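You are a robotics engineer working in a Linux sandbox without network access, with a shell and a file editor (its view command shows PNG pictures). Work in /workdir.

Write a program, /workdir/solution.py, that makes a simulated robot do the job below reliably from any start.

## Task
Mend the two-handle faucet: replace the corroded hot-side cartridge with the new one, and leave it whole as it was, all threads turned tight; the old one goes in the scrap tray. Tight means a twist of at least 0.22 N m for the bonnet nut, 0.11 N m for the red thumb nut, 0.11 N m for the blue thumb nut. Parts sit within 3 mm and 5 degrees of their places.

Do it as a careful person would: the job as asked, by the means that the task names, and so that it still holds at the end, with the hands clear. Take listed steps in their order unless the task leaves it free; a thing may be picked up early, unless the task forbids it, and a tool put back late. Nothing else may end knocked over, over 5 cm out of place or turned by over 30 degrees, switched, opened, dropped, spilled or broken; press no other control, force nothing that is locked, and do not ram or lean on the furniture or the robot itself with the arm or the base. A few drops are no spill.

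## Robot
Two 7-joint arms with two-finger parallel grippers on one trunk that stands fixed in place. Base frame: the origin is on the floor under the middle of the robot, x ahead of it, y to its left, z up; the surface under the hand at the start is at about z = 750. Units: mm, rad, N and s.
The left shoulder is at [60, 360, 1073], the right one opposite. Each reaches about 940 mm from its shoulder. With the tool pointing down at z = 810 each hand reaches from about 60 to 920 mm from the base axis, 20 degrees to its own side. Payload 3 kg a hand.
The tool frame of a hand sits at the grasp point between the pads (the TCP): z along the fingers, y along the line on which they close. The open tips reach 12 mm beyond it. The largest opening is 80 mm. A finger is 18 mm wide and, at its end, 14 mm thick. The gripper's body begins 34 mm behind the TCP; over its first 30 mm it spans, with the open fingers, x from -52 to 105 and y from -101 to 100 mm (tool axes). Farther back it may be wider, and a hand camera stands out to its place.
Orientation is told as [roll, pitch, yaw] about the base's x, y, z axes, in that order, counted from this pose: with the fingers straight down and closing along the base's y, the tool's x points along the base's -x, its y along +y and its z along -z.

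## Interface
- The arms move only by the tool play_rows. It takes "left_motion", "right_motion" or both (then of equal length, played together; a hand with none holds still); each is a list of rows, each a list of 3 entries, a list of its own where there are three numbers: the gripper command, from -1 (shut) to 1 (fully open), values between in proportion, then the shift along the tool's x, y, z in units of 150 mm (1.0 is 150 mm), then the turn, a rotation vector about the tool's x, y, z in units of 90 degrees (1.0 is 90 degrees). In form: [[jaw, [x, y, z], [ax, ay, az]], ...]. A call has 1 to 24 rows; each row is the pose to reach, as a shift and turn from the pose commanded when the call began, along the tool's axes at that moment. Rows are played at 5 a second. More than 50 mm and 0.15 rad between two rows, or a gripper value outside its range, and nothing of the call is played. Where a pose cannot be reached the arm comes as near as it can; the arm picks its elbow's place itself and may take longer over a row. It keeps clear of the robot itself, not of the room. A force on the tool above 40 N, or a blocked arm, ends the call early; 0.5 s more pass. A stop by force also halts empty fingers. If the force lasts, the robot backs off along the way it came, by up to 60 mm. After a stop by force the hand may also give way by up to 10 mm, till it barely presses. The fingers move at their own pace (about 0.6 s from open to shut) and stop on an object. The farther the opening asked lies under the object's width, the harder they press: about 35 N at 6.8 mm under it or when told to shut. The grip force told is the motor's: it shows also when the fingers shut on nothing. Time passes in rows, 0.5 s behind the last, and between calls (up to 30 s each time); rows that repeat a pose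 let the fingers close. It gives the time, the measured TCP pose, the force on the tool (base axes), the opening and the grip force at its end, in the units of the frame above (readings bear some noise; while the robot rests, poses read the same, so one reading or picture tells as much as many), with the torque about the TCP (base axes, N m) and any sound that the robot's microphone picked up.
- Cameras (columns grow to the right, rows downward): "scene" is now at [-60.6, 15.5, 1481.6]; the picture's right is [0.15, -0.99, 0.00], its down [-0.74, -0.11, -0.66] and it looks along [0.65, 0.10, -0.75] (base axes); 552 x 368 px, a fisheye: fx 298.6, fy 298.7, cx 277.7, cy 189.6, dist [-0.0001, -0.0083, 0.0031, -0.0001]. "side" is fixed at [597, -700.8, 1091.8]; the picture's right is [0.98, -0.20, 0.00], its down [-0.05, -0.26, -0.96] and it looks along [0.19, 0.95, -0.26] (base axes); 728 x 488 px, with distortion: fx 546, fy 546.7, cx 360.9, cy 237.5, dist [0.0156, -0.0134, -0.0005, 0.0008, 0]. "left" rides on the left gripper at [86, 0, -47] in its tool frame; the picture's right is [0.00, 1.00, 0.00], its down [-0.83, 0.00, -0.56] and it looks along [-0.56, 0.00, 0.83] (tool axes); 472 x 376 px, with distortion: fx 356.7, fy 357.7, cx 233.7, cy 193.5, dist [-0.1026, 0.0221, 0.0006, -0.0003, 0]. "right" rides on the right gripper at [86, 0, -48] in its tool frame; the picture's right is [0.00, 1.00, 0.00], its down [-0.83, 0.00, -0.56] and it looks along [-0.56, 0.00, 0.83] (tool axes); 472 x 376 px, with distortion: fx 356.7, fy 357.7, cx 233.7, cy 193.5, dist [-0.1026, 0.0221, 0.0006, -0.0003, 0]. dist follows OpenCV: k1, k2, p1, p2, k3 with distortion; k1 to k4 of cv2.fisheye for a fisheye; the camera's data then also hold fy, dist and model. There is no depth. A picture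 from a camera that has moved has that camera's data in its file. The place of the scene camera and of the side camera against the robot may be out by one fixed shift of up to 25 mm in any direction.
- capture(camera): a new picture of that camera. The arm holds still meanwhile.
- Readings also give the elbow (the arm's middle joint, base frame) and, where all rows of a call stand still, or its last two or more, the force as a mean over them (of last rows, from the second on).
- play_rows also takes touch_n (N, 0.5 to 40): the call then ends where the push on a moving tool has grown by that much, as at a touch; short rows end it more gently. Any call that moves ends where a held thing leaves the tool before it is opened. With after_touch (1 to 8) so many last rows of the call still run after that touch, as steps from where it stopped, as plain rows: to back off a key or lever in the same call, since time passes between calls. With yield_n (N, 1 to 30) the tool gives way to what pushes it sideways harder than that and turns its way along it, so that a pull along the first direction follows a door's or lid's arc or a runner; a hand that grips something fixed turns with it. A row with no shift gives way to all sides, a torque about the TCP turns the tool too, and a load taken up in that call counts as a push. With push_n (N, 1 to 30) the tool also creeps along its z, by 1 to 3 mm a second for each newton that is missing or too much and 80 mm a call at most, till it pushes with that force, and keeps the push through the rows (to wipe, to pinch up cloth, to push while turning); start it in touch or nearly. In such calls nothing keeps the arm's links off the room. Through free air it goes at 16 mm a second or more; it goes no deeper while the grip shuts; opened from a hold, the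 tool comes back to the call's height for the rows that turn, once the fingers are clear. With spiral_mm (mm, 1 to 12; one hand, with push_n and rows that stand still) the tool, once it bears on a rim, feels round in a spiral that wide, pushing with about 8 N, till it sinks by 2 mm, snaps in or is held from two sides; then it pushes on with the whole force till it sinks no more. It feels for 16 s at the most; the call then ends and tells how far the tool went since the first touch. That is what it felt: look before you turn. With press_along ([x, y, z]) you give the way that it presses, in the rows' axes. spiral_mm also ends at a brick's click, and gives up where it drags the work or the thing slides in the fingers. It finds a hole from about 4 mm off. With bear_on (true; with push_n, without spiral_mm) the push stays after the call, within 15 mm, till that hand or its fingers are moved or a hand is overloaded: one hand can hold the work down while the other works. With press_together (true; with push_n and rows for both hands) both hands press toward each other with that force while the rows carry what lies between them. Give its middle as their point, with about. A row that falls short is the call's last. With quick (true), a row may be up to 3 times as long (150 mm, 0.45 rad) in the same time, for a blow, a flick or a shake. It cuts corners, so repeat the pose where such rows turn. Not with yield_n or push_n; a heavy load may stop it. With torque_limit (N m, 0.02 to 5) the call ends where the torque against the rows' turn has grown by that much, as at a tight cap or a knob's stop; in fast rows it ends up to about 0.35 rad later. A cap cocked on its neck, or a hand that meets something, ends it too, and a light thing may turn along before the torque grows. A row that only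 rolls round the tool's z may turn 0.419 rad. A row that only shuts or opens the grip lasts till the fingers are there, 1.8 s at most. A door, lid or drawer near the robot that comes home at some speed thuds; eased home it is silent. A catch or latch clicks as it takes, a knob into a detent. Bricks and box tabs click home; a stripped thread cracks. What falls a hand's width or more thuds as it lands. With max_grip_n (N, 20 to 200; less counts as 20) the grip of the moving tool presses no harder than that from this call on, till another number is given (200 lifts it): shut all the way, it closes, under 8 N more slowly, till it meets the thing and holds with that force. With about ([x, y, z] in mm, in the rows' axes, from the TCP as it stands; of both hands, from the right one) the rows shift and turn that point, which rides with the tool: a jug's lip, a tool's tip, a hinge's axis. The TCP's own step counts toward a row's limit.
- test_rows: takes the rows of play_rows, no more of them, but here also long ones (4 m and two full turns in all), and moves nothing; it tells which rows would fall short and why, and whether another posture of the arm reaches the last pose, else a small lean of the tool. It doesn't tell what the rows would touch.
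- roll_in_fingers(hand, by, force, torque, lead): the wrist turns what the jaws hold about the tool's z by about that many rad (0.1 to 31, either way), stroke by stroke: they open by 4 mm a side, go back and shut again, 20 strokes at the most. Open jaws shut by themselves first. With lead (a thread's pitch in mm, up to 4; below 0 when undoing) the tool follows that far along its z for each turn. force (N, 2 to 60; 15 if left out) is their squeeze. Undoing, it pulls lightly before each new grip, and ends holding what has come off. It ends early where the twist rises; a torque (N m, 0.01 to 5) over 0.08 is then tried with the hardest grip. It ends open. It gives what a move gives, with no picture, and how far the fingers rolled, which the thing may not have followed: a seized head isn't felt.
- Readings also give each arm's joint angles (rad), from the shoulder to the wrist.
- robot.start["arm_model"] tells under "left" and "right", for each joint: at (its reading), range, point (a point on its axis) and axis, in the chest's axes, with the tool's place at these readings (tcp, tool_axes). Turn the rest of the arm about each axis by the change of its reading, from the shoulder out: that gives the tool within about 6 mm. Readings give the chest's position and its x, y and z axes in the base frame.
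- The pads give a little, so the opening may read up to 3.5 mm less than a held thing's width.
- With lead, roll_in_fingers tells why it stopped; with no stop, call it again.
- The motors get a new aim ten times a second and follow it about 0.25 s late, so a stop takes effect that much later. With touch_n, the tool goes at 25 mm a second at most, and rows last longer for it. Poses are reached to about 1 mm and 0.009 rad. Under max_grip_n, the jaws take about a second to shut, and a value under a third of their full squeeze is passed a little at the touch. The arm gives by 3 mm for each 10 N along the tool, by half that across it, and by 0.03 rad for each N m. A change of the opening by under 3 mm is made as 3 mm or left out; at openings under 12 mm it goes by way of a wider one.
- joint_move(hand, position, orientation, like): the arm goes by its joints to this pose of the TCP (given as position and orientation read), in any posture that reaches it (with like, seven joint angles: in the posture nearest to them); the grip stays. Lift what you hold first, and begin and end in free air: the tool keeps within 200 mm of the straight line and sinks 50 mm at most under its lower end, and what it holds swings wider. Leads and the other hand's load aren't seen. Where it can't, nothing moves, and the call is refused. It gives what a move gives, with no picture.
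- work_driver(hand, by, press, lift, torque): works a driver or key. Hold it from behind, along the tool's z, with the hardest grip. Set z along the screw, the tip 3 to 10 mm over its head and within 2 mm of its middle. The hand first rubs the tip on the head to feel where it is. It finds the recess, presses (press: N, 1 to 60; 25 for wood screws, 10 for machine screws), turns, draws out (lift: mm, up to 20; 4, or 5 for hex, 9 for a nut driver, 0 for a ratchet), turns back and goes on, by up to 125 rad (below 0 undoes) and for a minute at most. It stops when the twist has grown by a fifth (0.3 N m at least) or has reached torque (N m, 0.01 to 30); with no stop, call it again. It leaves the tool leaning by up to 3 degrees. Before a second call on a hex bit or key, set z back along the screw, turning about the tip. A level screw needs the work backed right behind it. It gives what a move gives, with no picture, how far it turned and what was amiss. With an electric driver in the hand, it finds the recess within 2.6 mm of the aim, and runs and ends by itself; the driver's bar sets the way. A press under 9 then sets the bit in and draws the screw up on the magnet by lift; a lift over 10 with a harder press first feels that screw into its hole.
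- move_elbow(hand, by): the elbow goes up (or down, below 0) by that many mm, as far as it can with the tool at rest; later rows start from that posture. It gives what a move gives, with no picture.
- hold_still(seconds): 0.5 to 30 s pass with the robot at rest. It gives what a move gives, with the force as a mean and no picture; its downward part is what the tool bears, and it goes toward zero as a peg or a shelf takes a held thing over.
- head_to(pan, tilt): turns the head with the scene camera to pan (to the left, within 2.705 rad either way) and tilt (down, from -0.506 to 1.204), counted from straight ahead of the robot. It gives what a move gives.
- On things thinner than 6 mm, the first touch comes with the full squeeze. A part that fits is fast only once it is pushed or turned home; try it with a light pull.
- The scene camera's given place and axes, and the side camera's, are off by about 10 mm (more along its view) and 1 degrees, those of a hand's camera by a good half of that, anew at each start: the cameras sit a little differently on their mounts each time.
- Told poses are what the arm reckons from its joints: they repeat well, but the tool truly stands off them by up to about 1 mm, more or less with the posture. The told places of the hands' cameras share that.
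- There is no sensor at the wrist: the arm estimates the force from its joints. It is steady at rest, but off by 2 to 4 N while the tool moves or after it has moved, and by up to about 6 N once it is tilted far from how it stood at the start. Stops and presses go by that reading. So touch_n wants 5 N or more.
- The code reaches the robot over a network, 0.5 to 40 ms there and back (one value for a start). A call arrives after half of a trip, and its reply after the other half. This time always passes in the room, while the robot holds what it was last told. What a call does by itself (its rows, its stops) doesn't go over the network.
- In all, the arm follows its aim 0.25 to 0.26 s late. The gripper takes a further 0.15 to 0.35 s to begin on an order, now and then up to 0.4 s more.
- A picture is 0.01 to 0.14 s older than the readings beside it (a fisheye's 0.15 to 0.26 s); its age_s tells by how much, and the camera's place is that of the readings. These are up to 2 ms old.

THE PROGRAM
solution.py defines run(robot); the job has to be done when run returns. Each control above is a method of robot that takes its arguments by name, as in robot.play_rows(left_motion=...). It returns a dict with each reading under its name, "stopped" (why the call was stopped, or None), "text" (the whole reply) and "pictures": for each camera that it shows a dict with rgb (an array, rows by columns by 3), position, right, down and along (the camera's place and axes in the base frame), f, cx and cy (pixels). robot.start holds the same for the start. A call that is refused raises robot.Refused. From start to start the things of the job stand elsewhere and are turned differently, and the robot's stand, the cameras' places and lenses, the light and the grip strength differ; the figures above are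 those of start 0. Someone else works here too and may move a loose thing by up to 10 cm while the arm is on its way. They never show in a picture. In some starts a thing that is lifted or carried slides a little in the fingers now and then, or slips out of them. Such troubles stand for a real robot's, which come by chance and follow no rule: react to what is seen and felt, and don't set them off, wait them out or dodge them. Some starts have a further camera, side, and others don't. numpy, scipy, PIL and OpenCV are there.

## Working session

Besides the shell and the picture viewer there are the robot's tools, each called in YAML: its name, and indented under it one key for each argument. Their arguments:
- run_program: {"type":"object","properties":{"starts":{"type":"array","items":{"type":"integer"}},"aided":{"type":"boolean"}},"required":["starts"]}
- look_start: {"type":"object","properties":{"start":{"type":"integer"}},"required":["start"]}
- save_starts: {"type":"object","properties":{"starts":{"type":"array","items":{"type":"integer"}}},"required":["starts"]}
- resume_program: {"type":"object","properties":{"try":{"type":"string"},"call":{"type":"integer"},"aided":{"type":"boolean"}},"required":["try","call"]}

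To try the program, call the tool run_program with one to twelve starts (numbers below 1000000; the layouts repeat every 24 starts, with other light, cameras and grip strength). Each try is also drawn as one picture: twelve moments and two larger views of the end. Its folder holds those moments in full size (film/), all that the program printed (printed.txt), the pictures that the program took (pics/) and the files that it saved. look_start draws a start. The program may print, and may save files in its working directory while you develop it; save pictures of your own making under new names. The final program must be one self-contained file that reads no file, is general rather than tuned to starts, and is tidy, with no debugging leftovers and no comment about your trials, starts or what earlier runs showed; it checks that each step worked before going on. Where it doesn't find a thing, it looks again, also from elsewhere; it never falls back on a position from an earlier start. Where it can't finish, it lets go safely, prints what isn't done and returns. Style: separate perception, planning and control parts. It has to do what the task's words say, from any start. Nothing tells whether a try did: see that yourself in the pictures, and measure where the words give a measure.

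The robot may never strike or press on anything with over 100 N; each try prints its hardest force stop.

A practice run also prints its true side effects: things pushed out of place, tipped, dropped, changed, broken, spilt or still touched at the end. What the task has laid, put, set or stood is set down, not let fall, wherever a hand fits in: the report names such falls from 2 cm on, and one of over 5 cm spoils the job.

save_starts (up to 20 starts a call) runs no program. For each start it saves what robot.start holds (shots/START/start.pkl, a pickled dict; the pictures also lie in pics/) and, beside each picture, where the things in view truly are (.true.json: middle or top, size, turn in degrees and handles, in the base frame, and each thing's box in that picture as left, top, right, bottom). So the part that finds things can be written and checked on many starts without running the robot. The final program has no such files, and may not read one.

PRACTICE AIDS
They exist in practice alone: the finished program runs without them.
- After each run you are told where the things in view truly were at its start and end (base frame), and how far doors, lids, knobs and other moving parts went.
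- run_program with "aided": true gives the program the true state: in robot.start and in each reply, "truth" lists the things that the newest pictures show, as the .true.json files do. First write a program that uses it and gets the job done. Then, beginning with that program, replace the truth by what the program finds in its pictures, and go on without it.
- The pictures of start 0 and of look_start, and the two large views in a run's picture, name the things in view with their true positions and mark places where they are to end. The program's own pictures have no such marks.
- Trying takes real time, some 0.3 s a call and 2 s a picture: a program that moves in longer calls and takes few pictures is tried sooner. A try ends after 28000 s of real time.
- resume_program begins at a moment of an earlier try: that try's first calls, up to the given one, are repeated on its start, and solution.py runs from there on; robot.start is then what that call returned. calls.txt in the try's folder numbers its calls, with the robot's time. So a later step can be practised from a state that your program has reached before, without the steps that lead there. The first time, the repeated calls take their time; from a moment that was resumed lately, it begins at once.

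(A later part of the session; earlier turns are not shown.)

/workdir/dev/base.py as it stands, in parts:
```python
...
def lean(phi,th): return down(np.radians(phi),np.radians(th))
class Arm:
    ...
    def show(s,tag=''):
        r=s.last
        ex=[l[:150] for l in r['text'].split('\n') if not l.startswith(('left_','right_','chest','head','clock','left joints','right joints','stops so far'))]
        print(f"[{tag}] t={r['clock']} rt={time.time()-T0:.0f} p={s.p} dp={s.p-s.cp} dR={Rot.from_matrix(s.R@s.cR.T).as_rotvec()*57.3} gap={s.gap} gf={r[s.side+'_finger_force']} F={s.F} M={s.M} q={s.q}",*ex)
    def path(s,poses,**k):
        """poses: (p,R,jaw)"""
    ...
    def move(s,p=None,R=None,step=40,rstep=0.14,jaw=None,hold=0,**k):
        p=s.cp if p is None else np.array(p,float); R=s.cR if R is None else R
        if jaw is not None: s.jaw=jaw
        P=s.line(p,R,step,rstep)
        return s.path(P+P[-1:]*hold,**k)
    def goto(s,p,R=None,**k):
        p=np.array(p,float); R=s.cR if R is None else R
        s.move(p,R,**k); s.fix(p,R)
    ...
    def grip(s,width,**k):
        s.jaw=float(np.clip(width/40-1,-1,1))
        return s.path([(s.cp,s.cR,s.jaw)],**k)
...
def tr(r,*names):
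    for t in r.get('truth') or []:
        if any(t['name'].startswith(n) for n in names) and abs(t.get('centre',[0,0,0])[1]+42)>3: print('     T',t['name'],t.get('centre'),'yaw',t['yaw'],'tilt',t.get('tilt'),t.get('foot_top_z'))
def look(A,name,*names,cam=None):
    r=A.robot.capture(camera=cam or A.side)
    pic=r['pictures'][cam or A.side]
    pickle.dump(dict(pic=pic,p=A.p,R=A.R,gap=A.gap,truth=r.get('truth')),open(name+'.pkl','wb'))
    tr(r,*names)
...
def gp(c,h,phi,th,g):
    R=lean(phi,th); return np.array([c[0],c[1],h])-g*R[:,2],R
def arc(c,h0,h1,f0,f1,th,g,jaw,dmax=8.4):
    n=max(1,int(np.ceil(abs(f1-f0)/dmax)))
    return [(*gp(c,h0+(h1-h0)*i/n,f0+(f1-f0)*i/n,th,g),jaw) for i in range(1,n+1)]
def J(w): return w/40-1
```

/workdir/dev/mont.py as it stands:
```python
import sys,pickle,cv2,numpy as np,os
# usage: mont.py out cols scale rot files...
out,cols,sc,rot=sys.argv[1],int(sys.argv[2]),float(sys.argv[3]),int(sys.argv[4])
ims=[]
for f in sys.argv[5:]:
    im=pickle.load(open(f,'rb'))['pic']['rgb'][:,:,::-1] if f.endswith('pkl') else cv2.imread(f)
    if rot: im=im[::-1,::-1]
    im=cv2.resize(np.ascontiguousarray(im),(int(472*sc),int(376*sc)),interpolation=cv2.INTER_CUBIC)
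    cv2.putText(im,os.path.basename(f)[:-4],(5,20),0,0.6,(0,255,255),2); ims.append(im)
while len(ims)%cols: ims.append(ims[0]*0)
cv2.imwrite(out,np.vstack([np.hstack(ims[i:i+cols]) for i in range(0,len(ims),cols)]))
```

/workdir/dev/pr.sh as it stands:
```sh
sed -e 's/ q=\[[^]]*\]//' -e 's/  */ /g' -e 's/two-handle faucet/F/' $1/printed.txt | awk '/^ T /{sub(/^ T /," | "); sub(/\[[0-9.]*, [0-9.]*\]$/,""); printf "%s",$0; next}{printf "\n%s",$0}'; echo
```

```bash
cd /workdir; bash dev/pr.sh runs/008_start0 | cut -c1-330; python3 dev/mont.py /tmp/m.png 3 1.0 1 runs/008_start0/{d0,d2,d3,d4,d5,d6,d7,d8,d9}.pkl; python3 dev/mont.py /tmp/m2.png 3 1.0 1 runs/007_start0/{t0,put_red,c0,c1,c2,put_trim,n0,n2,n4}.pkl; ls runs/007_start0 runs/008_start0
```

```text
[put] t=285.0 rt=849 p=[640.3 443. 765.2] dp=[0. 0. 0.] dR=[0. 0. 0.] gap=34.5 gf=17.7 F=[-2.2 0.1 1. ] M=[ 0.18 -0.23 0.13] stopped in row 1 (left hand): the force on the tool changed by as much as was asked; the commanded pose now lies on the row's line, as far along as th | bonnet nut [640.0, 440.0, 759.0] yaw -15.0 tilt 0  |
[grip] t=300.2 rt=876 p=[772.8 161.6 849.9] dp=[ 0.1 -0.6 -0.2] dR=[ 0.11 0.05 -0.11] gap=11.3 gf=34.9 F=[-0.4 -0.1 2.1] M=[-0.1 -0.07 0.03] | corroded hot-side cartridge [773.0, 162.0, 839.0] yaw -90.0 tilt 0 
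[pull] t=300.9 rt=879 p=[772.8 161.7 851.1] dp=[ 0.1 -0.5 -0.5] dR=[ 0.11 0.05 -0.11] gap=11.3 gf=35.0 F=[-0.5 0.3 0.8] M=[-0.16 -0.07 -0.02] | F [730.0, 61.0, 816.0] yaw -90.0 tilt 0  | corroded hot-side cartridge [773.0, 162.0, 840.0] yaw -90.0 tilt 0 
[pull] t=301.7 rt=880 p=[772.7 161.6 853.1] dp=[-0. -0.6 0. ] dR=[ 0.11 0.05 -0.11] gap=11.3 gf=34.9 F=[ 0.3 -0.9 1.4] M=[-0.01 -0.06 -0.14] | F [730.0, 61.0, 816.0] yaw -90.0 tilt 0  | corroded hot-side cartridge [773.0, 162.0, 842.0] yaw -90.0 tilt 0 
[pull] t=302.4 rt=883 p=[772.5 161.6 854.2] dp=[-0.2 -0.6 -0.4] dR=[ 0.11 0.05 -0.11] gap=11.3 gf=34.1 F=[-0.1 -0.2 1.4] M=[ 0.05 -0.07 -0.14] | F [730.0, 61.0, 816.0] yaw -90.0 tilt 0  | corroded hot-side cartridge [773.0, 162.0, 843.0] yaw -90.0 tilt 0 
[pull] t=303.1 rt=884 p=[772.5 161.9 856.4] dp=[-0.2 -0.3 0.3] dR=[ 0.11 0.05 -0.11] gap=11.3 gf=35.4 F=[1.9 0.6 0.9] M=[-0.13 0.13 -0.18] | F [730.0, 61.0, 816.0] yaw -90.0 tilt 0  | corroded hot-side cartridge [773.0, 162.0, 845.0] yaw -90.0 tilt 0 
[pull] t=303.8 rt=886 p=[772.6 161.9 856.8] dp=[-0.1 -0.3 -0.8] dR=[ 0.11 0.05 -0.11] gap=11.3 gf=34.9 F=[ 2.4 1.4 -0.6] M=[-0.2 0.12 -0.08] | F [730.0, 61.0, 816.0] yaw -90.0 tilt 0  | corroded hot-side cartridge [773.0, 162.0, 846.0] yaw -90.0 tilt 0 
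[up] t=305.5 rt=890 p=[772.8 161.1 887.4] dp=[ 0.1 -1.1 -0.2] dR=[ 0.11 0.05 -0.11] gap=11.3 gf=35.2 F=[ 0.8 -0.3 -1.2] M=[ 0.04 0.17 -0.09] | F [730.0, 61.0, 816.0] yaw -90.0 tilt 0  | corroded hot-side cartridge [773.0, 162.0, 876.0] yaw -90.0 tilt 0 
[put] t=315.0 rt=912 p=[600. -79.9 798. ] dp=[0. 0. 0.] dR=[0. 0. 0.] gap=11.3 gf=34.8 F=[0.7 1.5 3.1] M=[-0.16 0.02 0.08] stopped in row 1 (left hand): the force on the tool changed by as much as was asked; the commanded pose now lies on the row's line, as far along as th | corroded hot-side cartridge [599.0, -80.0, 786.0] yaw 
[grip new] t=332.6 rt=944 p=[772.4 295.7 802. ] dp=[-2.1 0.4 -0.8] dR=[-0.23 -0.23 0.05] gap=11.3 gf=34.8 F=[-1. 0.9 0.9] M=[-0.04 -0.07 -0.03] | new cartridge [772.0, 296.0, 791.0] yaw -3.0 tilt 0 
[pull] t=333.3 rt=946 p=[772.3 295.8 802.8] dp=[-2.2 0.5 -1.5] dR=[-0.23 -0.23 0.05] gap=11.3 gf=34.8 F=[-0.3 -0.3 0.1] M=[ 0.03 0.02 -0.01] | new cartridge [772.0, 296.0, 791.0] yaw -3.0 tilt 0  | spares dish [773.0, 296.0, 757.0] yaw -93.0 tilt 0 
[pull] t=334.0 rt=948 p=[772.6 295.7 805.2] dp=[-1.9 0.4 -0.6] dR=[-0.23 -0.23 0.05] gap=11.3 gf=35.1 F=[-1.3 0. -0.5] M=[-0.05 -0.01 -0.14] | new cartridge [773.0, 296.0, 794.0] yaw -3.0 tilt 0  | spares dish [773.0, 296.0, 757.0] yaw -93.0 tilt 0 
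[pull] t=334.7 rt=949 p=[772.5 295.7 805.9] dp=[-2. 0.4 -1.4] dR=[-0.23 -0.23 0.05] gap=11.3 gf=35.0 F=[-3.2 0.9 1.1] M=[-0.1 -0.25 -0.16] | new cartridge [772.0, 296.0, 795.0] yaw -3.0 tilt 0  | spares dish [773.0, 296.0, 757.0] yaw -93.0 tilt 0  | new cartridge [773.0, 162.0, 861.0] yaw -4.0 tilt 1 
[insert] t=343.1 rt=971 p=[772.4 162.1 850. ] dp=[0. 0. 0.] dR=[0. 0. 0.] gap=11.3 gf=34.8 F=[ 2.4 -0.3 2.7] M=[0.1 0.2 0.1] stopped in row 1 (left hand): the force on the tool changed by as much as was asked; the commanded pose now lies on the row's line, as far along as th | F [730.0, 61.0, 816.0] yaw -90.0 tilt 0  | new cartr
[push] t=343.8 rt=973 p=[772.1 161.9 850. ] dp=[-0.3 -0.2 1.5] dR=[-0.06 -0.17 -0. ] gap=11.3 gf=34.5 F=[ 3.6 -0.7 3.6] M=[0.08 0.16 0.08] | F [730.0, 61.0, 816.0] yaw -90.0 tilt 0  | new cartridge [772.0, 162.0, 839.0] yaw -4.0 tilt 1 
[push] t=344.5 rt=975 p=[772.1 161.9 849.9] dp=[-0.3 -0.2 2.9] dR=[-0.06 -0.17 -0. ] gap=11.3 gf=35.3 F=[ 3.1 -0.3 6.9] M=[0.11 0.16 0.08] | F [730.0, 61.0, 816.0] yaw -90.0 tilt 0  | new cartridge [772.0, 162.0, 838.0] yaw -4.0 tilt 1 
[push] t=345.2 rt=977 p=[772.1 161.8 849.9] dp=[-0.3 -0.3 4.4] dR=[-0.06 -0.17 -0. ] gap=11.3 gf=35.1 F=[2.3 0.1 8.7] M=[0.06 0.2 0.08] | F [730.0, 61.0, 816.0] yaw -90.0 tilt 0  | new cartridge [772.0, 162.0, 838.0] yaw -4.0 tilt 1 
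[push] t=345.9 rt=979 p=[772.2 161.8 849.8] dp=[-0.2 -0.3 5.8] dR=[-0.06 -0.17 -0. ] gap=11.3 gf=34.8 F=[ 1.6 0.6 12.3] M=[0.08 0.24 0.07] | F [730.0, 61.0, 816.0] yaw -90.0 tilt 0  | new cartridge [772.0, 162.0, 838.0] yaw -4.0 tilt 1  | new cartridge [772.0, 162.0, 838.0] yaw -4.0 tilt 0  | corroded hot-side cartridge [599.0, 
[grip] t=354.8 rt=996 p=[599.7 -80.5 797.2] dp=[ 0.2 -0.5 -0.3] dR=[ 0.17 -0.23 0.17] gap=11.3 gf=34.9 F=[-0.2 -0.7 1.8] M=[ 0.11 -0.05 0.03]
[put] t=361.7 rt=1012 p=[ 730. -190.3 801. ] dp=[0. 0. 0.] dR=[0. 0. 0.] gap=11.3 gf=34.9 F=[ 0. -0.2 2.5] M=[0.03 0.01 0.03] stopped in row 1 (right hand): the force on the tool changed by as much as was asked; the commanded pose now lies on the row's line, as far along as t | corroded hot-side cartridge [729.0, -190.0, 790.0] 
[grip nut] t=377.2 rt=1038 p=[652.2 403.5 892.4] dp=[ 0. -0.1 0. ] dR=[0. 0. 0.] gap=0.0 gf=17.6 F=[1.3 0.8 0.9] M=[-0.03 0.14 -0.16] | bonnet nut [640.0, 440.0, 759.0] yaw -15.0 tilt 0  | new cartridge [772.0, 162.0, 838.0] yaw -4.0 tilt 0  | bonnet nut [640.0, 440.0, 759.0] yaw -15.0 tilt 0 
runs/007_start0:
c0.pkl
c1.pkl
c2.pkl
calls.txt
film
film.png
n0.pkl
n1.pkl
n2.pkl
n3_0.pkl
n3_6.pkl
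n4.pkl
pics
printed.txt
put_faucet h.pkl
put_red.pkl
put_trim.pkl
solution.py
t0.pkl

runs/008_start0:
calls.txt
d0.pkl
d1.pkl
d2.pkl
d3.pkl
d4.pkl
d5.pkl
d6.pkl
d7.pkl
d8.pkl
d9.pkl
e0.pkl
f0.pkl
f1.pkl
f2.pkl
film
film.png
pics
printed.txt
put_bonnet.pkl
put_corr.pkl
solution.py
```

View /tmp/m.png

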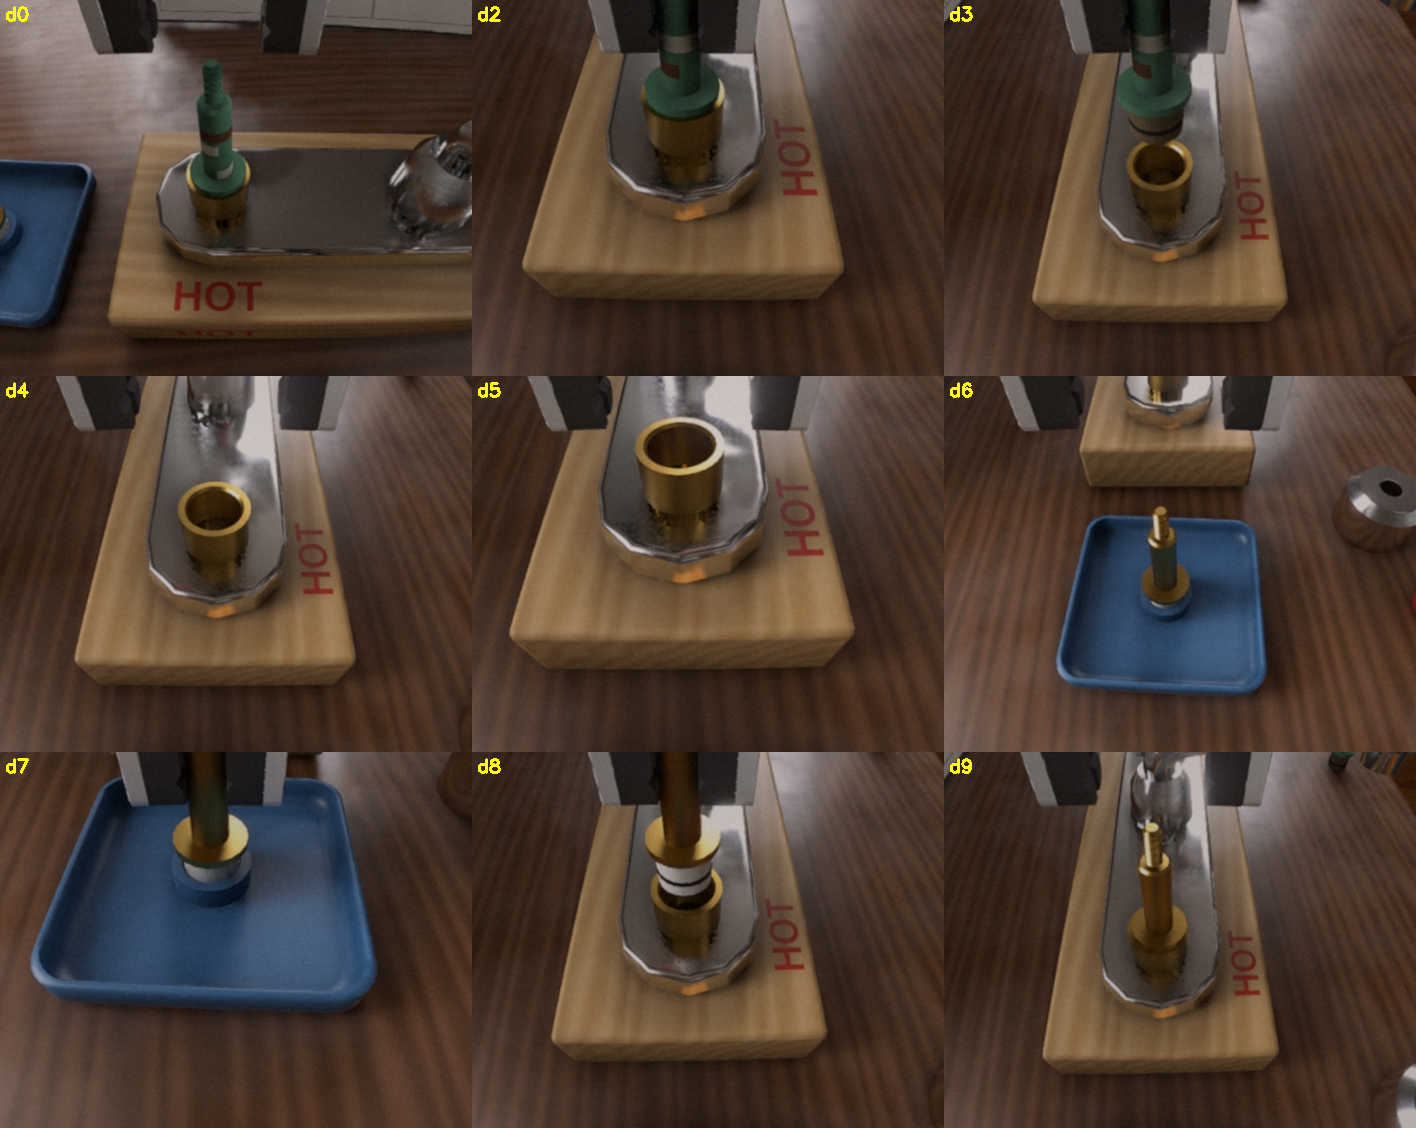

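View /tmp/m2.png

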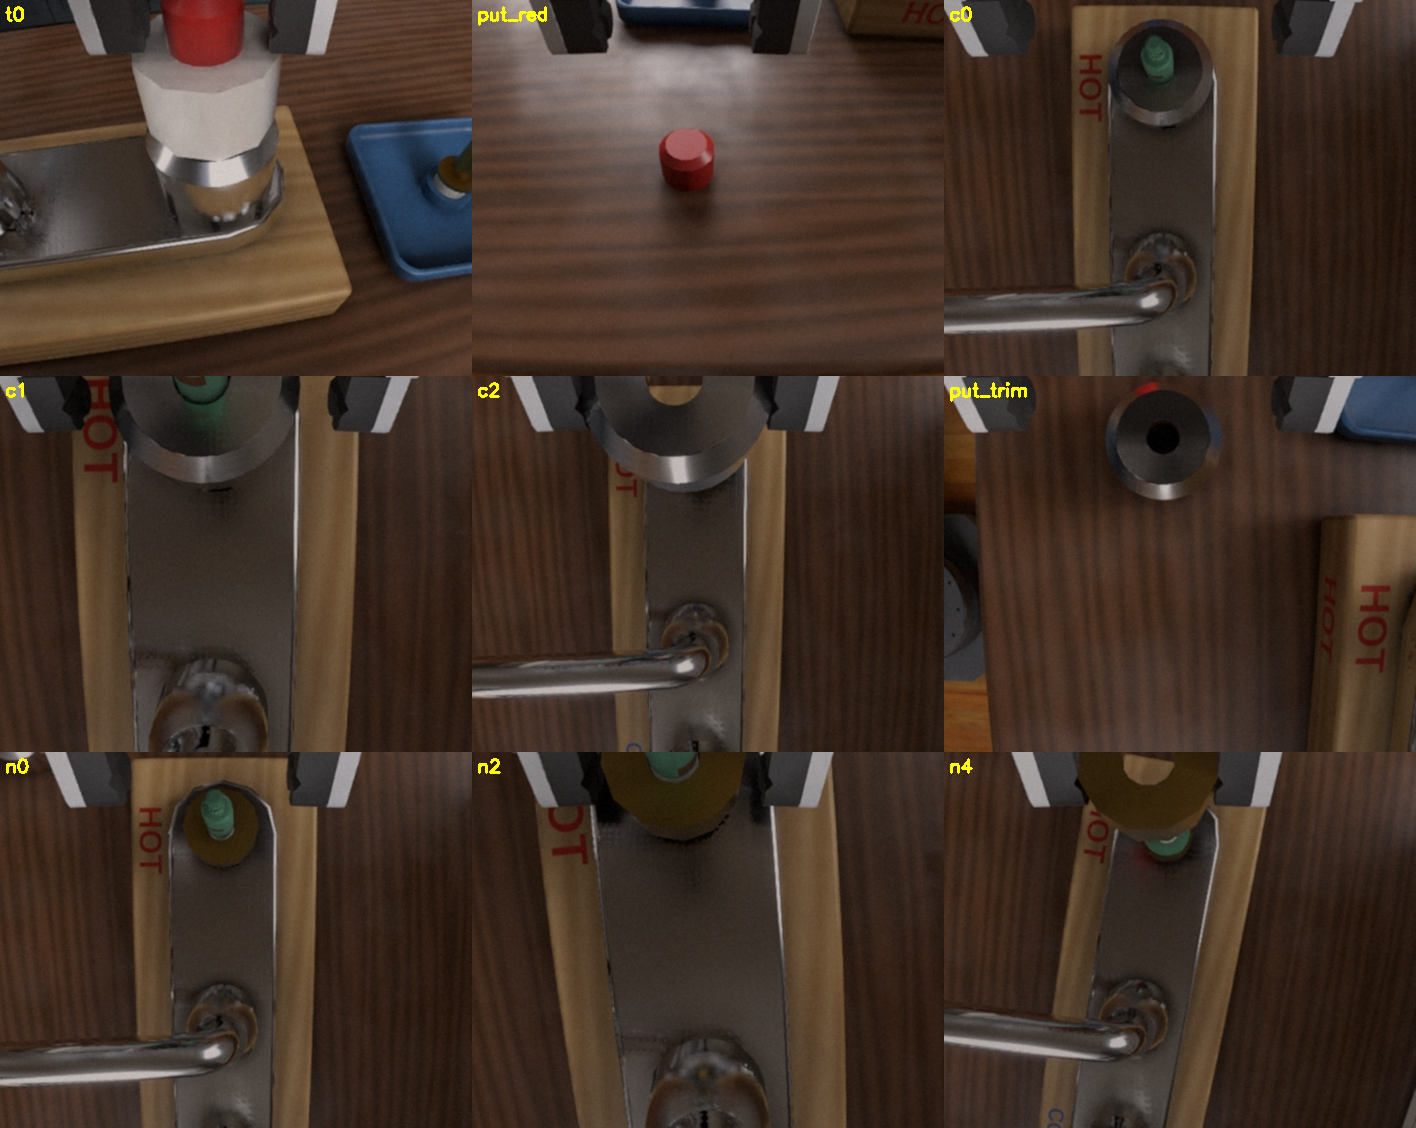

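View /workdir/start0/pics/000_scene.png

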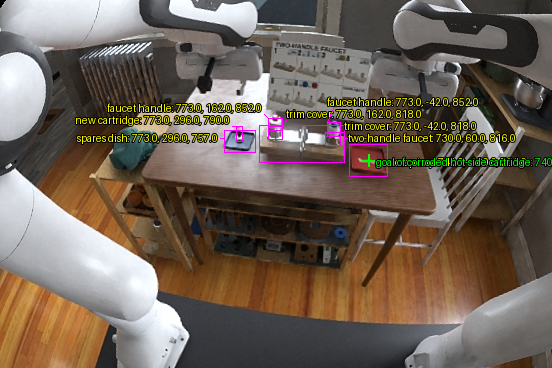

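```bash
cd /workdir; bash dev/pr.sh runs/007_start0 | grep -E "loosen|^\[grip" | head -24 | cut -c1-260; bash dev/pr.sh runs/007_start3 | cut -c1-230 | head -32
cat > dev/e7.py <<'EOF'
def pick(L,xy,h,phi,th,g,w,name):
    L.move(*gp(xy,h+70,phi,th,g),jaw=J(w)); look(L,'pk_'+name[:3],name)
    L.goto(*gp(xy,h,phi,th,g),step=20); L.grip(0,max_grip_n=20); L.show('grip '+name); look(L,'in_'+name[:3],name)
def run(robot):
    L=Arm(robot,'left'); c=np.array([772.3,162.])
    L.move([*c,930]); L.move([700,300,930],lean(0,0)); L.move([640,440,900],lean(90,0),jaw=J(50))
    pick(L,(640,440),761,90,40,4,50,'bonnet')
    L.move(L.cp+[0,0,140]); L.goto(*gp(c,895,90,40,4)); look(L,'g0','bonnet','new')
    L.goto(*gp(c,880,90,40,4)); look(L,'g1','bonnet','new')
    L.move(*gp(c,815,90,40,4),touch_n=6); L.show('seat'); tr(L.last,'bonnet','new','two'); look(L,'g2')
    h=(L.p+4*L.R[:,2])[2]; print('h',h)
    L.path(arc(c,h,h,90,145,40,4,-1)); L.show('back'); tr(L.last,'bonnet','new','two')
    h-=0.7; n=0
    for k in range(24):
        r=L.path(arc(c,h,h-.25,145,85,40,4,-1),torque_limit=0.3); L.show(f'turned{k}'); tr(L.last,'bonnet','new','two')
        f=np.degrees(np.arctan2(-L.R[1,2],-L.R[0,2])); print('   phi',round(f,1))
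        if r['stopped'] and k>12:
            n+=1
            for d in range(4,25,4):
                L.path(arc(c,h,h,f-d+1,f-d,40,4,-1)); L.show(f'more{d}'); tr(L.last,'bonnet','two')
            f-=24
        h=max(h-.25,819)
        L.grip(46)
        if n>=2: break
        L.path(arc(c,h,h,f,145,40,4,J(46))); L.grip(0)
    look(L,'g3','bonnet')
    L.path(arc(c,h,h,f,90,40,4,J(46))); L.move(L.cp+[0,0,90])
    pick(L,(640,240),772,90,40,4,70,'trim')
    L.move(L.cp+[0,0,140]); L.goto(*gp(c,912,90,40,4)); look(L,'g4','trim')
    L.move(*gp(c,820,90,40,4),touch_n=6); L.show('seat cover'); tr(L.last,'trim','two'); L.grip(70); L.move(L.cp+[0,0,90]); look(L,'g5','trim')
    L.move([700,300,915],lean(0,0)); pick(L,(620,370),771,0,0,0,70,'faucet h')
    L.move(L.cp+[0,0,135]); L.goto([*c,905]); look(L,'g6','faucet h')
    L.move([*c,855],touch_n=6); L.show('seat handle'); tr(L.last,'faucet h','two'); L.grip(70); L.move(L.cp+[0,0,60]); look(L,'g7','faucet h')
    L.move([620,300,915]); pick(L,(620,300),764,0,0,0,40,'red')
    L.move(L.cp+[0,0,140]); L.goto([*c,900],lean(80,0)); look(L,'g8','red')
    L.move([*c,878],touch_n=5); L.show('seat red'); tr(L.last,'red','two'); h=L.p[2]-.7; n=0
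    for k in range(8):
        r=L.path(arc(c,h,h-.75,80,-190,0,0,-1,23),torque_limit=0.15); L.show(f'turned{k}'); tr(L.last,'red','faucet h','new','two')
        f=np.degrees(np.arctan2(-L.R[1,0],-L.R[0,0])); f=f-360 if f>100 else f; print('   phi',round(f,1))
        if r['stopped'] and k>2:
            n+=1
            for d in range(4,25,4):
                L.path(arc(c,h,h,f-d+1,f-d,0,0,-1)); L.show(f'more{d}'); tr(L.last,'red','two')
            f-=24
        h=max(h-.75,880)
        L.grip(34)
        if n>=2: break
        L.path(arc(c,h,h,f,80,0,0,J(34),23)); L.grip(0)
    L.move(L.cp+[0,0,60]); look(L,'g9','red','faucet h','trim','bonnet','new','two')
    print(' '*2500)
EOF
cat dev/base.py dev/e7.py > solution.py
```

```text
[grip] t=9.4 rt=14 p=[773.5 161.1 879.2] dp=[ 0. -0.1 -0.3] dR=[-0.22 0.1 0.16] gap=21.2 gf=17.0 F=[ 0.1 -1. 1.1] M=[-0.03 0.03 0.01]
[loosen3] t=10.1 rt=16 p=[773.5 161.1 879.2] dp=[ 0.5 -0.9 -0.8] dR=[-0.13 -0.1 -0.31] gap=21.2 gf=16.8 F=[ 2.9 -1.6 1.6] M=[-0.25 0.07 -0.08] | red thumb nut [773.0, 162.0, 874.0] yaw -88.0 tilt 0 
[loosen6] t=10.8 rt=19 p=[773.5 161.1 879.2] dp=[ 0.5 -0.9 -0.8] dR=[-0. -0.06 -0.22] gap=21.2 gf=17.3 F=[ 0.5 -2.4 1.9] M=[-0.17 -0.15 -0.02] | red thumb nut [773.0, 162.0, 874.0] yaw -85.0 tilt 0 
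[loosen9] t=11.5 rt=23 p=[773.5 161.1 879.2] dp=[ 0.5 -0.9 -0.8] dR=[-0. -0.06 -0.12] gap=21.2 gf=17.1 F=[ 2. -3.8 2.2] M=[ 0.24 -0.07 -0.06] | red thumb nut [773.0, 162.0, 874.0] yaw -82.0 tilt 0 
[loosen15] t=12.2 rt=26 p=[773.4 161.1 879.2] dp=[ 0.4 -0.9 -0.8] dR=[ 0.12 -0.1 -0.1 ] gap=21.2 gf=17.3 F=[ 2.2 -3.7 -0.5] M=[ 0.02 -0.13 -0.08] | red thumb nut [773.0, 162.0, 874.0] yaw -76.0 tilt 0 
[loosen25] t=12.9 rt=29 p=[773.4 161.2 879.3] dp=[ 0.4 -0.8 -0.7] dR=[0. 0. 0.1] gap=21.2 gf=17.3 F=[ 1.9 -0.6 0.1] M=[-0.03 0.17 0.02] | red thumb nut [773.0, 162.0, 874.0] yaw -65.0 tilt 0 
[grip] t=23.4 rt=65 p=[772.7 161.3 880.6] dp=[-0.3 -0.7 -0.15] dR=[ 0. 0. -0.] gap=21.2 gf=17.6 F=[ 1.5 -2.8 1.7] M=[ 0.02 -0.15 -0.04]
[grip] t=33.8 rt=104 p=[772.8 161.5 881.7] dp=[-0.2 -0.5 0.2] dR=[0. 0. 0.11] gap=21.2 gf=20.5 F=[-0.3 -1.8 0.1] M=[-0.01 -0.1 -0.04]
[grip] t=44.7 rt=146 p=[772.8 161.5 882.6] dp=[-0.2 -0.5 0.35] dR=[-0.15 -0.21 0.11] gap=21.2 gf=20.5 F=[ 1.5 -2.6 -0.4] M=[-0.1 -0.11 -0.04]
[grip] t=54.5 rt=181 p=[772.9 161.6 883.6] dp=[-0.1 -0.4 0.6] dR=[-0.09 0.13 -0.23] gap=21.2 gf=17.3 F=[ 1.8 -2.1 0.6] M=[-0.02 0.07 -0.1 ]
[grip] t=115.7 rt=351 p=[773.3 164.1 821.8] dp=[-0.87 -0.18 0.11] dR=[ 0.02 -0.09 -0.13] gap=35.4 gf=20.9 F=[-3.4 -1.4 -0.3] M=[ 0.14 -0.34 0.3 ]
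[loosen3] t=116.4 rt=354 p=[773.2 164.1 821.8] dp=[ 0.11 -0.47 -0.26] dR=[ 0.01 -0. -0.28] gap=35.4 gf=21.1 F=[-1.8 -0.8 0.1] M=[-0.12 -0.29 0.17] | bonnet nut [773.0, 162.0, 817.0] yaw -87.0 tilt 0 
[loosen6] t=117.1 rt=357 p=[773. 164.1 821.8] dp=[ 0.04 -0.47 -0.26] dR=[-0.05 -0. -0.42] gap=35.4 gf=20.8 F=[-1.5 -2.4 1.5] M=[ 0.15 -0.22 0.18] | bonnet nut [773.0, 162.0, 817.0] yaw -84.0 tilt 0 
[loosen9] t=117.9 rt=360 p=[772.9 164.1 821.8] dp=[ 0.08 -0.46 -0.26] dR=[ 0.01 -0.09 -0.02] gap=35.4 gf=20.4 F=[ 1.9 -2.3 1.8] M=[ 0.31 -0.22 0.21] | bonnet nut [773.0, 162.0, 817.0] yaw -81.0 tilt 0 
[loosen15] t=118.6 rt=365 p=[772.4 164.1 821.9] dp=[-0.15 -0.43 -0.16] dR=[-0.09 -0.1 -0.23] gap=35.4 gf=20.9 F=[-0.6 -1.3 1.3] M=[ 0.1 -0.24 0.2 ] | bonnet nut [773.0, 162.0, 817.0] yaw -75.0 tilt 0 
[grip] t=125.1 rt=384 p=[773. 164.9 822.6] dp=[-0.22 0.34 0.29] dR=[ 0.22 -0.24 -0.08] gap=35.4 gf=20.8 F=[-2.5 1.3 1. ] M=[-0.05 -0.35 0.16]
[grip] t=131.7 rt=404 p=[772.8 164.9 822.5] dp=[-0.42 0.34 -0.06] dR=[ 0.16 -0.24 -0.3 ] gap=35.4 gf=20.5 F=[-3.3 2.1 2.1] M=[-0.01 -0.29 0.17]
[grip] t=138.7 rt=422 p=[772.9 165. 822.8] dp=[-0.32 0.44 -0.01] dR=[ 0.27 -0.29 -0.38] gap=35.4 gf=17.1 F=[-4.6 -0.4 -2.5] M=[-0.04 -0.31 0.43]
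[grip] t=145.9 rt=441 p=[772.7 165. 823.1] dp=[-0.52 0.44 0.04] dR=[ 0.18 -0.02 -0.26] gap=35.4 gf=17.4 F=[-2. 0.1 0.2] M=[ 0.09 -0.08 0.15]
[grip] t=152.9 rt=462 p=[772.7 164.6 823. ] dp=[-0.52 0.04 -0.31] dR=[ 0.06 -0.01 -0.03] gap=35.1 gf=20.2 F=[-1.8 -1.4 -0.3] M=[-0.02 -0.1 0.25]
[grip] t=160.9 rt=487 p=[772.6 164.9 823.4] dp=[-0.62 0.34 -0.16] dR=[ 0.12 -0.01 -0.2 ] gap=35.1 gf=17.9 F=[-2.8 -1.3 1.5] M=[ 0.23 -0.15 0.19]
[grip] t=170.3 rt=515 p=[772.8 164.7 824.2] dp=[-0.42 0.14 0.39] dR=[ 0.24 -0.02 -0.2 ] gap=34.8 gf=20.9 F=[-2.5 -1.5 2.2] M=[ 0.24 -0.19 0.23]
[grip] t=179.2 rt=546 p=[772.6 165.4 824.1] dp=[-0.62 0.84 0.04] dR=[-0.13 -0.21 -0.3 ] gap=34.8 gf=17.3 F=[-2.3 -0.4 0.7] M=[ 0.08 -0.34 0.14]
[grip] t=187.2 rt=573 p=[772.6 165. 824.5] dp=[-0.62 0.44 0.19] dR=[ 0.28 -0.2 -0.06] gap=34.8 gf=17.5 F=[-1.4 -1.1 1.1] M=[ 0.28 -0.09 0.17]

[grip] t=6.9 rt=11 p=[772.5 162. 880. ] dp=[-0.2 -0.6 -0.8] dR=[ 0.11 0.17 -0.12] gap=21.7 gf=17.3 F=[2. 0.2 0.2] M=[-0.2 0.47 0.09]
[tight2] t=7.7 rt=14 p=[772.5 162. 880. ] dp=[-0.5 0. 0. ] dR=[ 0.11 -0.12 -0.01] gap=21.3 gf=17.8 F=[ 2.8 -0.3 0.2] M=[-0.02 0.33 0.26] | F [730.0, 60.0, 816.0] yaw -90.0 tilt 0  | red thumb nut [773.0, 162.0, 874.0] yaw -90.0 ti
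[tight4] t=8.4 rt=16 p=[772.4 162.1 880.2] dp=[-0.6 0.1 0.2] dR=[ 0.11 -0.12 0.05] gap=21.3 gf=16.9 F=[0.9 0.3 0.5] M=[-0.03 0.11 0.27] | F [730.0, 60.0, 816.0] yaw -90.0 tilt 0  | red thumb nut [773.0, 162.0, 874.0] yaw -90.0 til
[tight6] t=9.6 rt=21 p=[772.5 162.1 880.3] dp=[-0.5 0.1 0.3] dR=[ 0.1 -0.13 -0.02] gap=21.3 gf=21.1 F=[-0.7 3.3 1. ] M=[-0.27 0.17 0.13] | F [730.0, 60.0, 816.0] yaw -90.0 tilt 0  | red thumb nut [773.0, 162.0, 874.0] yaw -90.0 ti
[tight8] t=10.4 rt=23 p=[772.7 162. 880.3] dp=[-0.3 0. 0.3] dR=[ 0.15 -0.14 0.09] gap=21.3 gf=21.0 F=[-0.7 3.8 -0.2] M=[-0.12 0.23 0.04] | F [730.0, 60.0, 816.0] yaw -90.0 tilt 0  | red thumb nut [773.0, 162.0, 874.0] yaw -90.0 ti
[tight10] t=11.8 rt=30 p=[772.9 162. 880.3] dp=[-0.1 0. 0.3] dR=[ 0.09 -0.13 -0.03] gap=21.0 gf=20.2 F=[-0.7 1.3 2.5] M=[0.05 0.2 0.22] | F [730.0, 60.0, 816.0] yaw -90.0 tilt 0  | red thumb nut [773.0, 162.0, 874.0] yaw -90.0 til
[tight12] t=12.6 rt=33 p=[773. 162. 880.3] dp=[0. 0. 0.3] dR=[ 0.09 -0.14 -0.09] gap=21.0 gf=20.2 F=[-0.7 1.6 3.2] M=[-0.34 0.06 0.12] | F [730.0, 60.0, 816.0] yaw -90.0 tilt 0  | red thumb nut [773.0, 162.0, 874.0] yaw -91.0 tilt
[tight14] t=13.3 rt=38 p=[773. 162. 880.3] dp=[0. 0. 0.3] dR=[ 0.06 -0.25 0.31] gap=21.0 gf=19.7 F=[0.4 2.3 3. ] M=[-0.09 0.12 0.13] | F [730.0, 60.0, 816.0] yaw -90.0 tilt 0  | red thumb nut [773.0, 162.0, 874.0] yaw -91.0 tilt 0
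[tight16] t=14.0 rt=41 p=[773. 162. 880.3] dp=[0. 0. 0.3] dR=[ 0.05 -0.25 0.19] gap=21.0 gf=19.7 F=[1.6 2.3 2. ] M=[-0.25 0.31 0.19] | F [730.0, 60.0, 816.0] yaw -90.0 tilt 0  | red thumb nut [773.0, 162.0, 874.0] yaw -91.0 tilt 0
[tight18] t=14.8 rt=44 p=[773. 162. 880.3] dp=[0. 0. 0.3] dR=[-0.07 -0.22 0.3 ] gap=21.0 gf=19.8 F=[0.7 1.9 3.1] M=[-0.25 0.29 0.16] | F [730.0, 60.0, 816.0] yaw -90.0 tilt 0  | red thumb nut [773.0, 162.0, 874.0] yaw -93.0 tilt 0
[tight20] t=15.5 rt=47 p=[773. 162. 880.3] dp=[0. 0. 0.3] dR=[ 0.03 -0.25 0.18] gap=21.0 gf=19.7 F=[1. 1.4 2.6] M=[-0.38 0.41 0.27] | F [730.0, 60.0, 816.0] yaw -90.0 tilt 0  | red thumb nut [773.0, 162.0, 874.0] yaw -94.0 tilt 0 
[tight30] t=16.3 rt=50 p=[773. 162. 880.4] dp=[0. 0. 0.4] dR=[-0.01 0.21 0.03] gap=20.6 gf=19.4 F=[2.3 2.1 3.3] M=[-0.27 0.18 0.27] | F [730.0, 60.0, 816.0] yaw -90.0 tilt 0  | red thumb nut [773.0, 162.0, 874.0] yaw -97.0 tilt 0 
[tight40] t=17.0 rt=52 p=[773. 161.8 880.5] dp=[ 0. -0.2 0.5] dR=[0.07 0.09 0.01] gap=21.0 gf=20.7 F=[2.4 0.1 2.8] M=[-0.01 0.4 0.24] | F [730.0, 60.0, 816.0] yaw -90.0 tilt 0  | red thumb nut [773.0, 162.0, 874.0] yaw -97.0 tilt 
[tight50] t=17.7 rt=55 p=[773.1 161.7 880.3] dp=[ 0.1 -0.3 0.3] dR=[0.09 0.07 0.1 ] gap=21.3 gf=21.2 F=[0.6 1.1 1.9] M=[-0.25 0.17 0.31] | F [730.0, 60.0, 816.0] yaw -90.0 tilt 0  | red thumb nut [773.0, 162.0, 874.0] yaw -99.0 ti
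[tight60] t=18.5 rt=58 p=[773.1 161.5 880.3] dp=[ 0.1 -0.5 0.3] dR=[0.1 0.06 0.13] gap=21.3 gf=21.7 F=[1.9 1. 0.3] M=[-0.47 0.17 0.25] | F [730.0, 60.0, 816.0] yaw -90.0 tilt 0  | red thumb nut [773.0, 162.0, 874.0] yaw -99.0 tilt
[tight70] t=19.2 rt=61 p=[773.1 161.3 880.4] dp=[ 0.1 -0.7 0.4] dR=[0.11 0.04 0.33] gap=21.0 gf=19.6 F=[0.8 1.5 1.5] M=[-0.29 0.22 0.21] | F [730.0, 60.0, 816.0] yaw -90.0 tilt 0  | red thumb nut [773.0, 162.0, 874.0] yaw -99.0 ti
[tight80] t=19.9 rt=64 p=[773.4 160.7 880.6] dp=[ 0.4 -1.3 0.6] dR=[ 0.13 -0.09 0.13] gap=20.6 gf=19.0 F=[-1.8 1. 4.1] M=[-0.2 0.07 0.09] | F [730.0, 60.0, 816.0] yaw -90.0 tilt 0  | red thumb nut [773.0, 162.0, 874.0] yaw -100.0 
[tight90] t=20.7 rt=67 p=[772.9 162. 880.4] dp=[-0.1 0. 0.4] dR=[ 0.11 -0.11 0.39] gap=21.3 gf=20.8 F=[ 0.8 -1.3 1. ] M=[0.04 0.04 0.31] | F [730.0, 60.0, 816.0] yaw -90.0 tilt 0  | red thumb nut [773.0, 162.0, 874.0] yaw -100.0 t
[tight100] t=22.6 rt=75 p=[772.9 162.2 880.4] dp=[-0.1 0.2 0.4] dR=[ 0.11 -0.02 0.59] gap=21.0 gf=35.3 F=[-0.9 0.5 3.8] M=[-0.15 0.21 0.42] | F [730.0, 60.0, 816.0] yaw -90.0 tilt 0  | red thumb nut [773.0, 162.0, 874.0] yaw -107.
[tight110] t=23.4 rt=78 p=[772.9 161.1 880.3] dp=[-0.1 -0.9 0.3] dR=[0.25 0.03 0.22] gap=21.3 gf=35.9 F=[2.3 1. 1.1] M=[-0.15 0.36 0.24] | F [730.0, 60.0, 816.0] yaw -90.0 tilt 0  | red thumb nut [773.0, 162.0, 874.0] yaw -107.0 t
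[tight120] t=24.1 rt=83 p=[773. 161.6 880.3] dp=[ 0. -0.4 0.3] dR=[-0.16 -0.04 0.14] gap=20.6 gf=34.5 F=[2.3 0.1 3.5] M=[-0.03 0.39 0.12] | F [730.0, 60.0, 816.0] yaw -90.0 tilt 0  | red thumb nut [773.0, 162.0, 874.0] yaw -107.0 
[tight130] t=24.9 rt=86 p=[772.7 162.3 880.6] dp=[-0.3 0.3 0.6] dR=[-0.09 0.07 0.28] gap=20.6 gf=33.3 F=[1. 0.3 4.1] M=[-0.01 0.21 0.28] | F [730.0, 60.0, 816.0] yaw -90.0 tilt 0  | red thumb nut [773.0, 162.0, 874.0] yaw -107.0 t
[tight140] t=25.6 rt=89 p=[772.9 162.4 880.6] dp=[-0.1 0.4 0.6] dR=[0. 0. 0.6] gap=20.6 gf=34.5 F=[-2.3 1.9 4. ] M=[-0.16 0.13 0.25] | F [730.0, 60.0, 816.0] yaw -90.0 tilt 0  | red thumb nut [773.0, 162.0, 874.0] yaw -108.0 tilt 
[tight150] t=26.3 rt=92 p=[773. 162.5 880.4] dp=[0. 0.5 0.4] dR=[0. 0. 0.46] gap=21.3 gf=36.2 F=[ 1.2 -2.1 1.9] M=[0.1 0.15 0.19] | F [730.0, 60.0, 816.0] yaw -90.0 tilt 0  | red thumb nut [773.0, 162.0, 874.0] yaw -108.0 tilt 0 
[tight160] t=27.1 rt=96 p=[772.4 162.2 880.3] dp=[-0.6 0.2 0.3] dR=[ 0.04 -0.11 -0.03] gap=21.0 gf=35.3 F=[2. 0.2 1.9] M=[0.11 0.28 0.13] | F [730.0, 60.0, 816.0] yaw -90.0 tilt 0  | red thumb nut [773.0, 162.0, 874.0] yaw -108.0 
[tight170] t=27.8 rt=99 p=[772.3 162.2 880.5] dp=[-0.7 0.2 0.5] dR=[ 0.02 -0.11 0.06] gap=20.6 gf=34.2 F=[ 0.8 -0.2 1.1] M=[0.02 0.11 0.3 ] | F [730.0, 60.0, 816.0] yaw -90.0 tilt 0  | red thumb nut [773.0, 162.0, 874.0] yaw -108.
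[tight180] t=28.5 rt=102 p=[772.2 162.3 880.6] dp=[-0.8 0.3 0.6] dR=[ 0.12 -0.17 0.32] gap=20.6 gf=33.8 F=[-0.3 2. 1.9] M=[-0.29 0.26 0.33] | F [730.0, 60.0, 816.0] yaw -90.0 tilt 0  | red thumb nut [773.0, 162.0, 874.0] yaw -108.
 
```

resume_program:
  try: "008_start0"
  call: 305
  aided: true

```text
start 0: the program ran to its end; ended at 623 s after 181 calls; force stops 1, the hardest at 40 N; side effects: none; picture: runs/009_start0/film.png
truly, at the start (base frame, mm): two-handle faucet middle [730.0, 60.0, 816.0], turned -90.0 degrees; new cartridge middle [773.0, 296.0, 790.0], turned -3.0 degrees; trim cover middle [773.0, 162.0, 818.0], turned -90.0 degrees; faucet handle middle [773.0, 162.0, 852.0], turned -90.0 degrees; trim cover middle [773.0, -42.0, 818.0], turned -90.0 degrees; faucet handle middle [773.0, -42.0, 852.0], turned -90.0 degrees; red thumb nut middle [773.0, 162.0, 874.0], turned -90.0 degrees; blue thumb nut middle [773.0, -42.0, 874.0], turned -90.0 degrees; scrap tray inside top [740.0, -180.0, 754.0], turned -90.0 degrees; spares dish middle [773.0, 296.0, 757.0], turned -93.0 degrees; scrap tray middle [740.0, -180.0, 761.0], turned -90.0 degrees
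truly, at the end (base frame, mm): two-handle faucet middle [730.0, 61.0, 816.0], turned -90.0 degrees; new cartridge middle [772.0, 163.0, 838.0], turned -4.0 degrees; trim cover middle [773.0, 163.0, 818.0], turned -90.0 degrees; faucet handle middle [773.0, 163.0, 852.0], turned -89.0 degrees; trim cover middle [774.0, -40.0, 818.0], turned -90.0 degrees; faucet handle middle [773.0, -40.0, 852.0], turned -90.0 degrees; bonnet nut middle [772.0, 163.0, 818.0], turned 105.0 degrees; red thumb nut middle [772.0, 163.0, 874.0], turned 161.0 degrees; blue thumb nut middle [773.0, -40.0, 874.0], turned -89.0 degrees; corroded hot-side cartridge middle [729.0, -190.0, 790.0], turned -91.0 degrees; scrap tray inside top [740.0, -180.0, 754.0], turned -90.0 degrees; spares dish middle [773.0, 296.0, 757.0], turned -93.0 degrees; scrap tray middle [740.0, -180.0, 761.0], turned -90.0 degrees; faucet leaflet middle [1089.0, 22.0, 883.0], turned -92.0 degrees
truly, parts that move: brown carton left bottom flap turns from 90 (shut) to 0 (open) degrees: 0 at the start, 0 to 0 on the way, 0 at the end; brown carton front bottom flap turns from 90 (shut) to 0 (open) degrees: 0 at the start, 0 to 0 on the way, 0 at the end; brown carton back bottom flap turns from 90 (shut) to 0 (open) degrees: 0 at the start, 0 to 0 on the way, 0 at the end
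```

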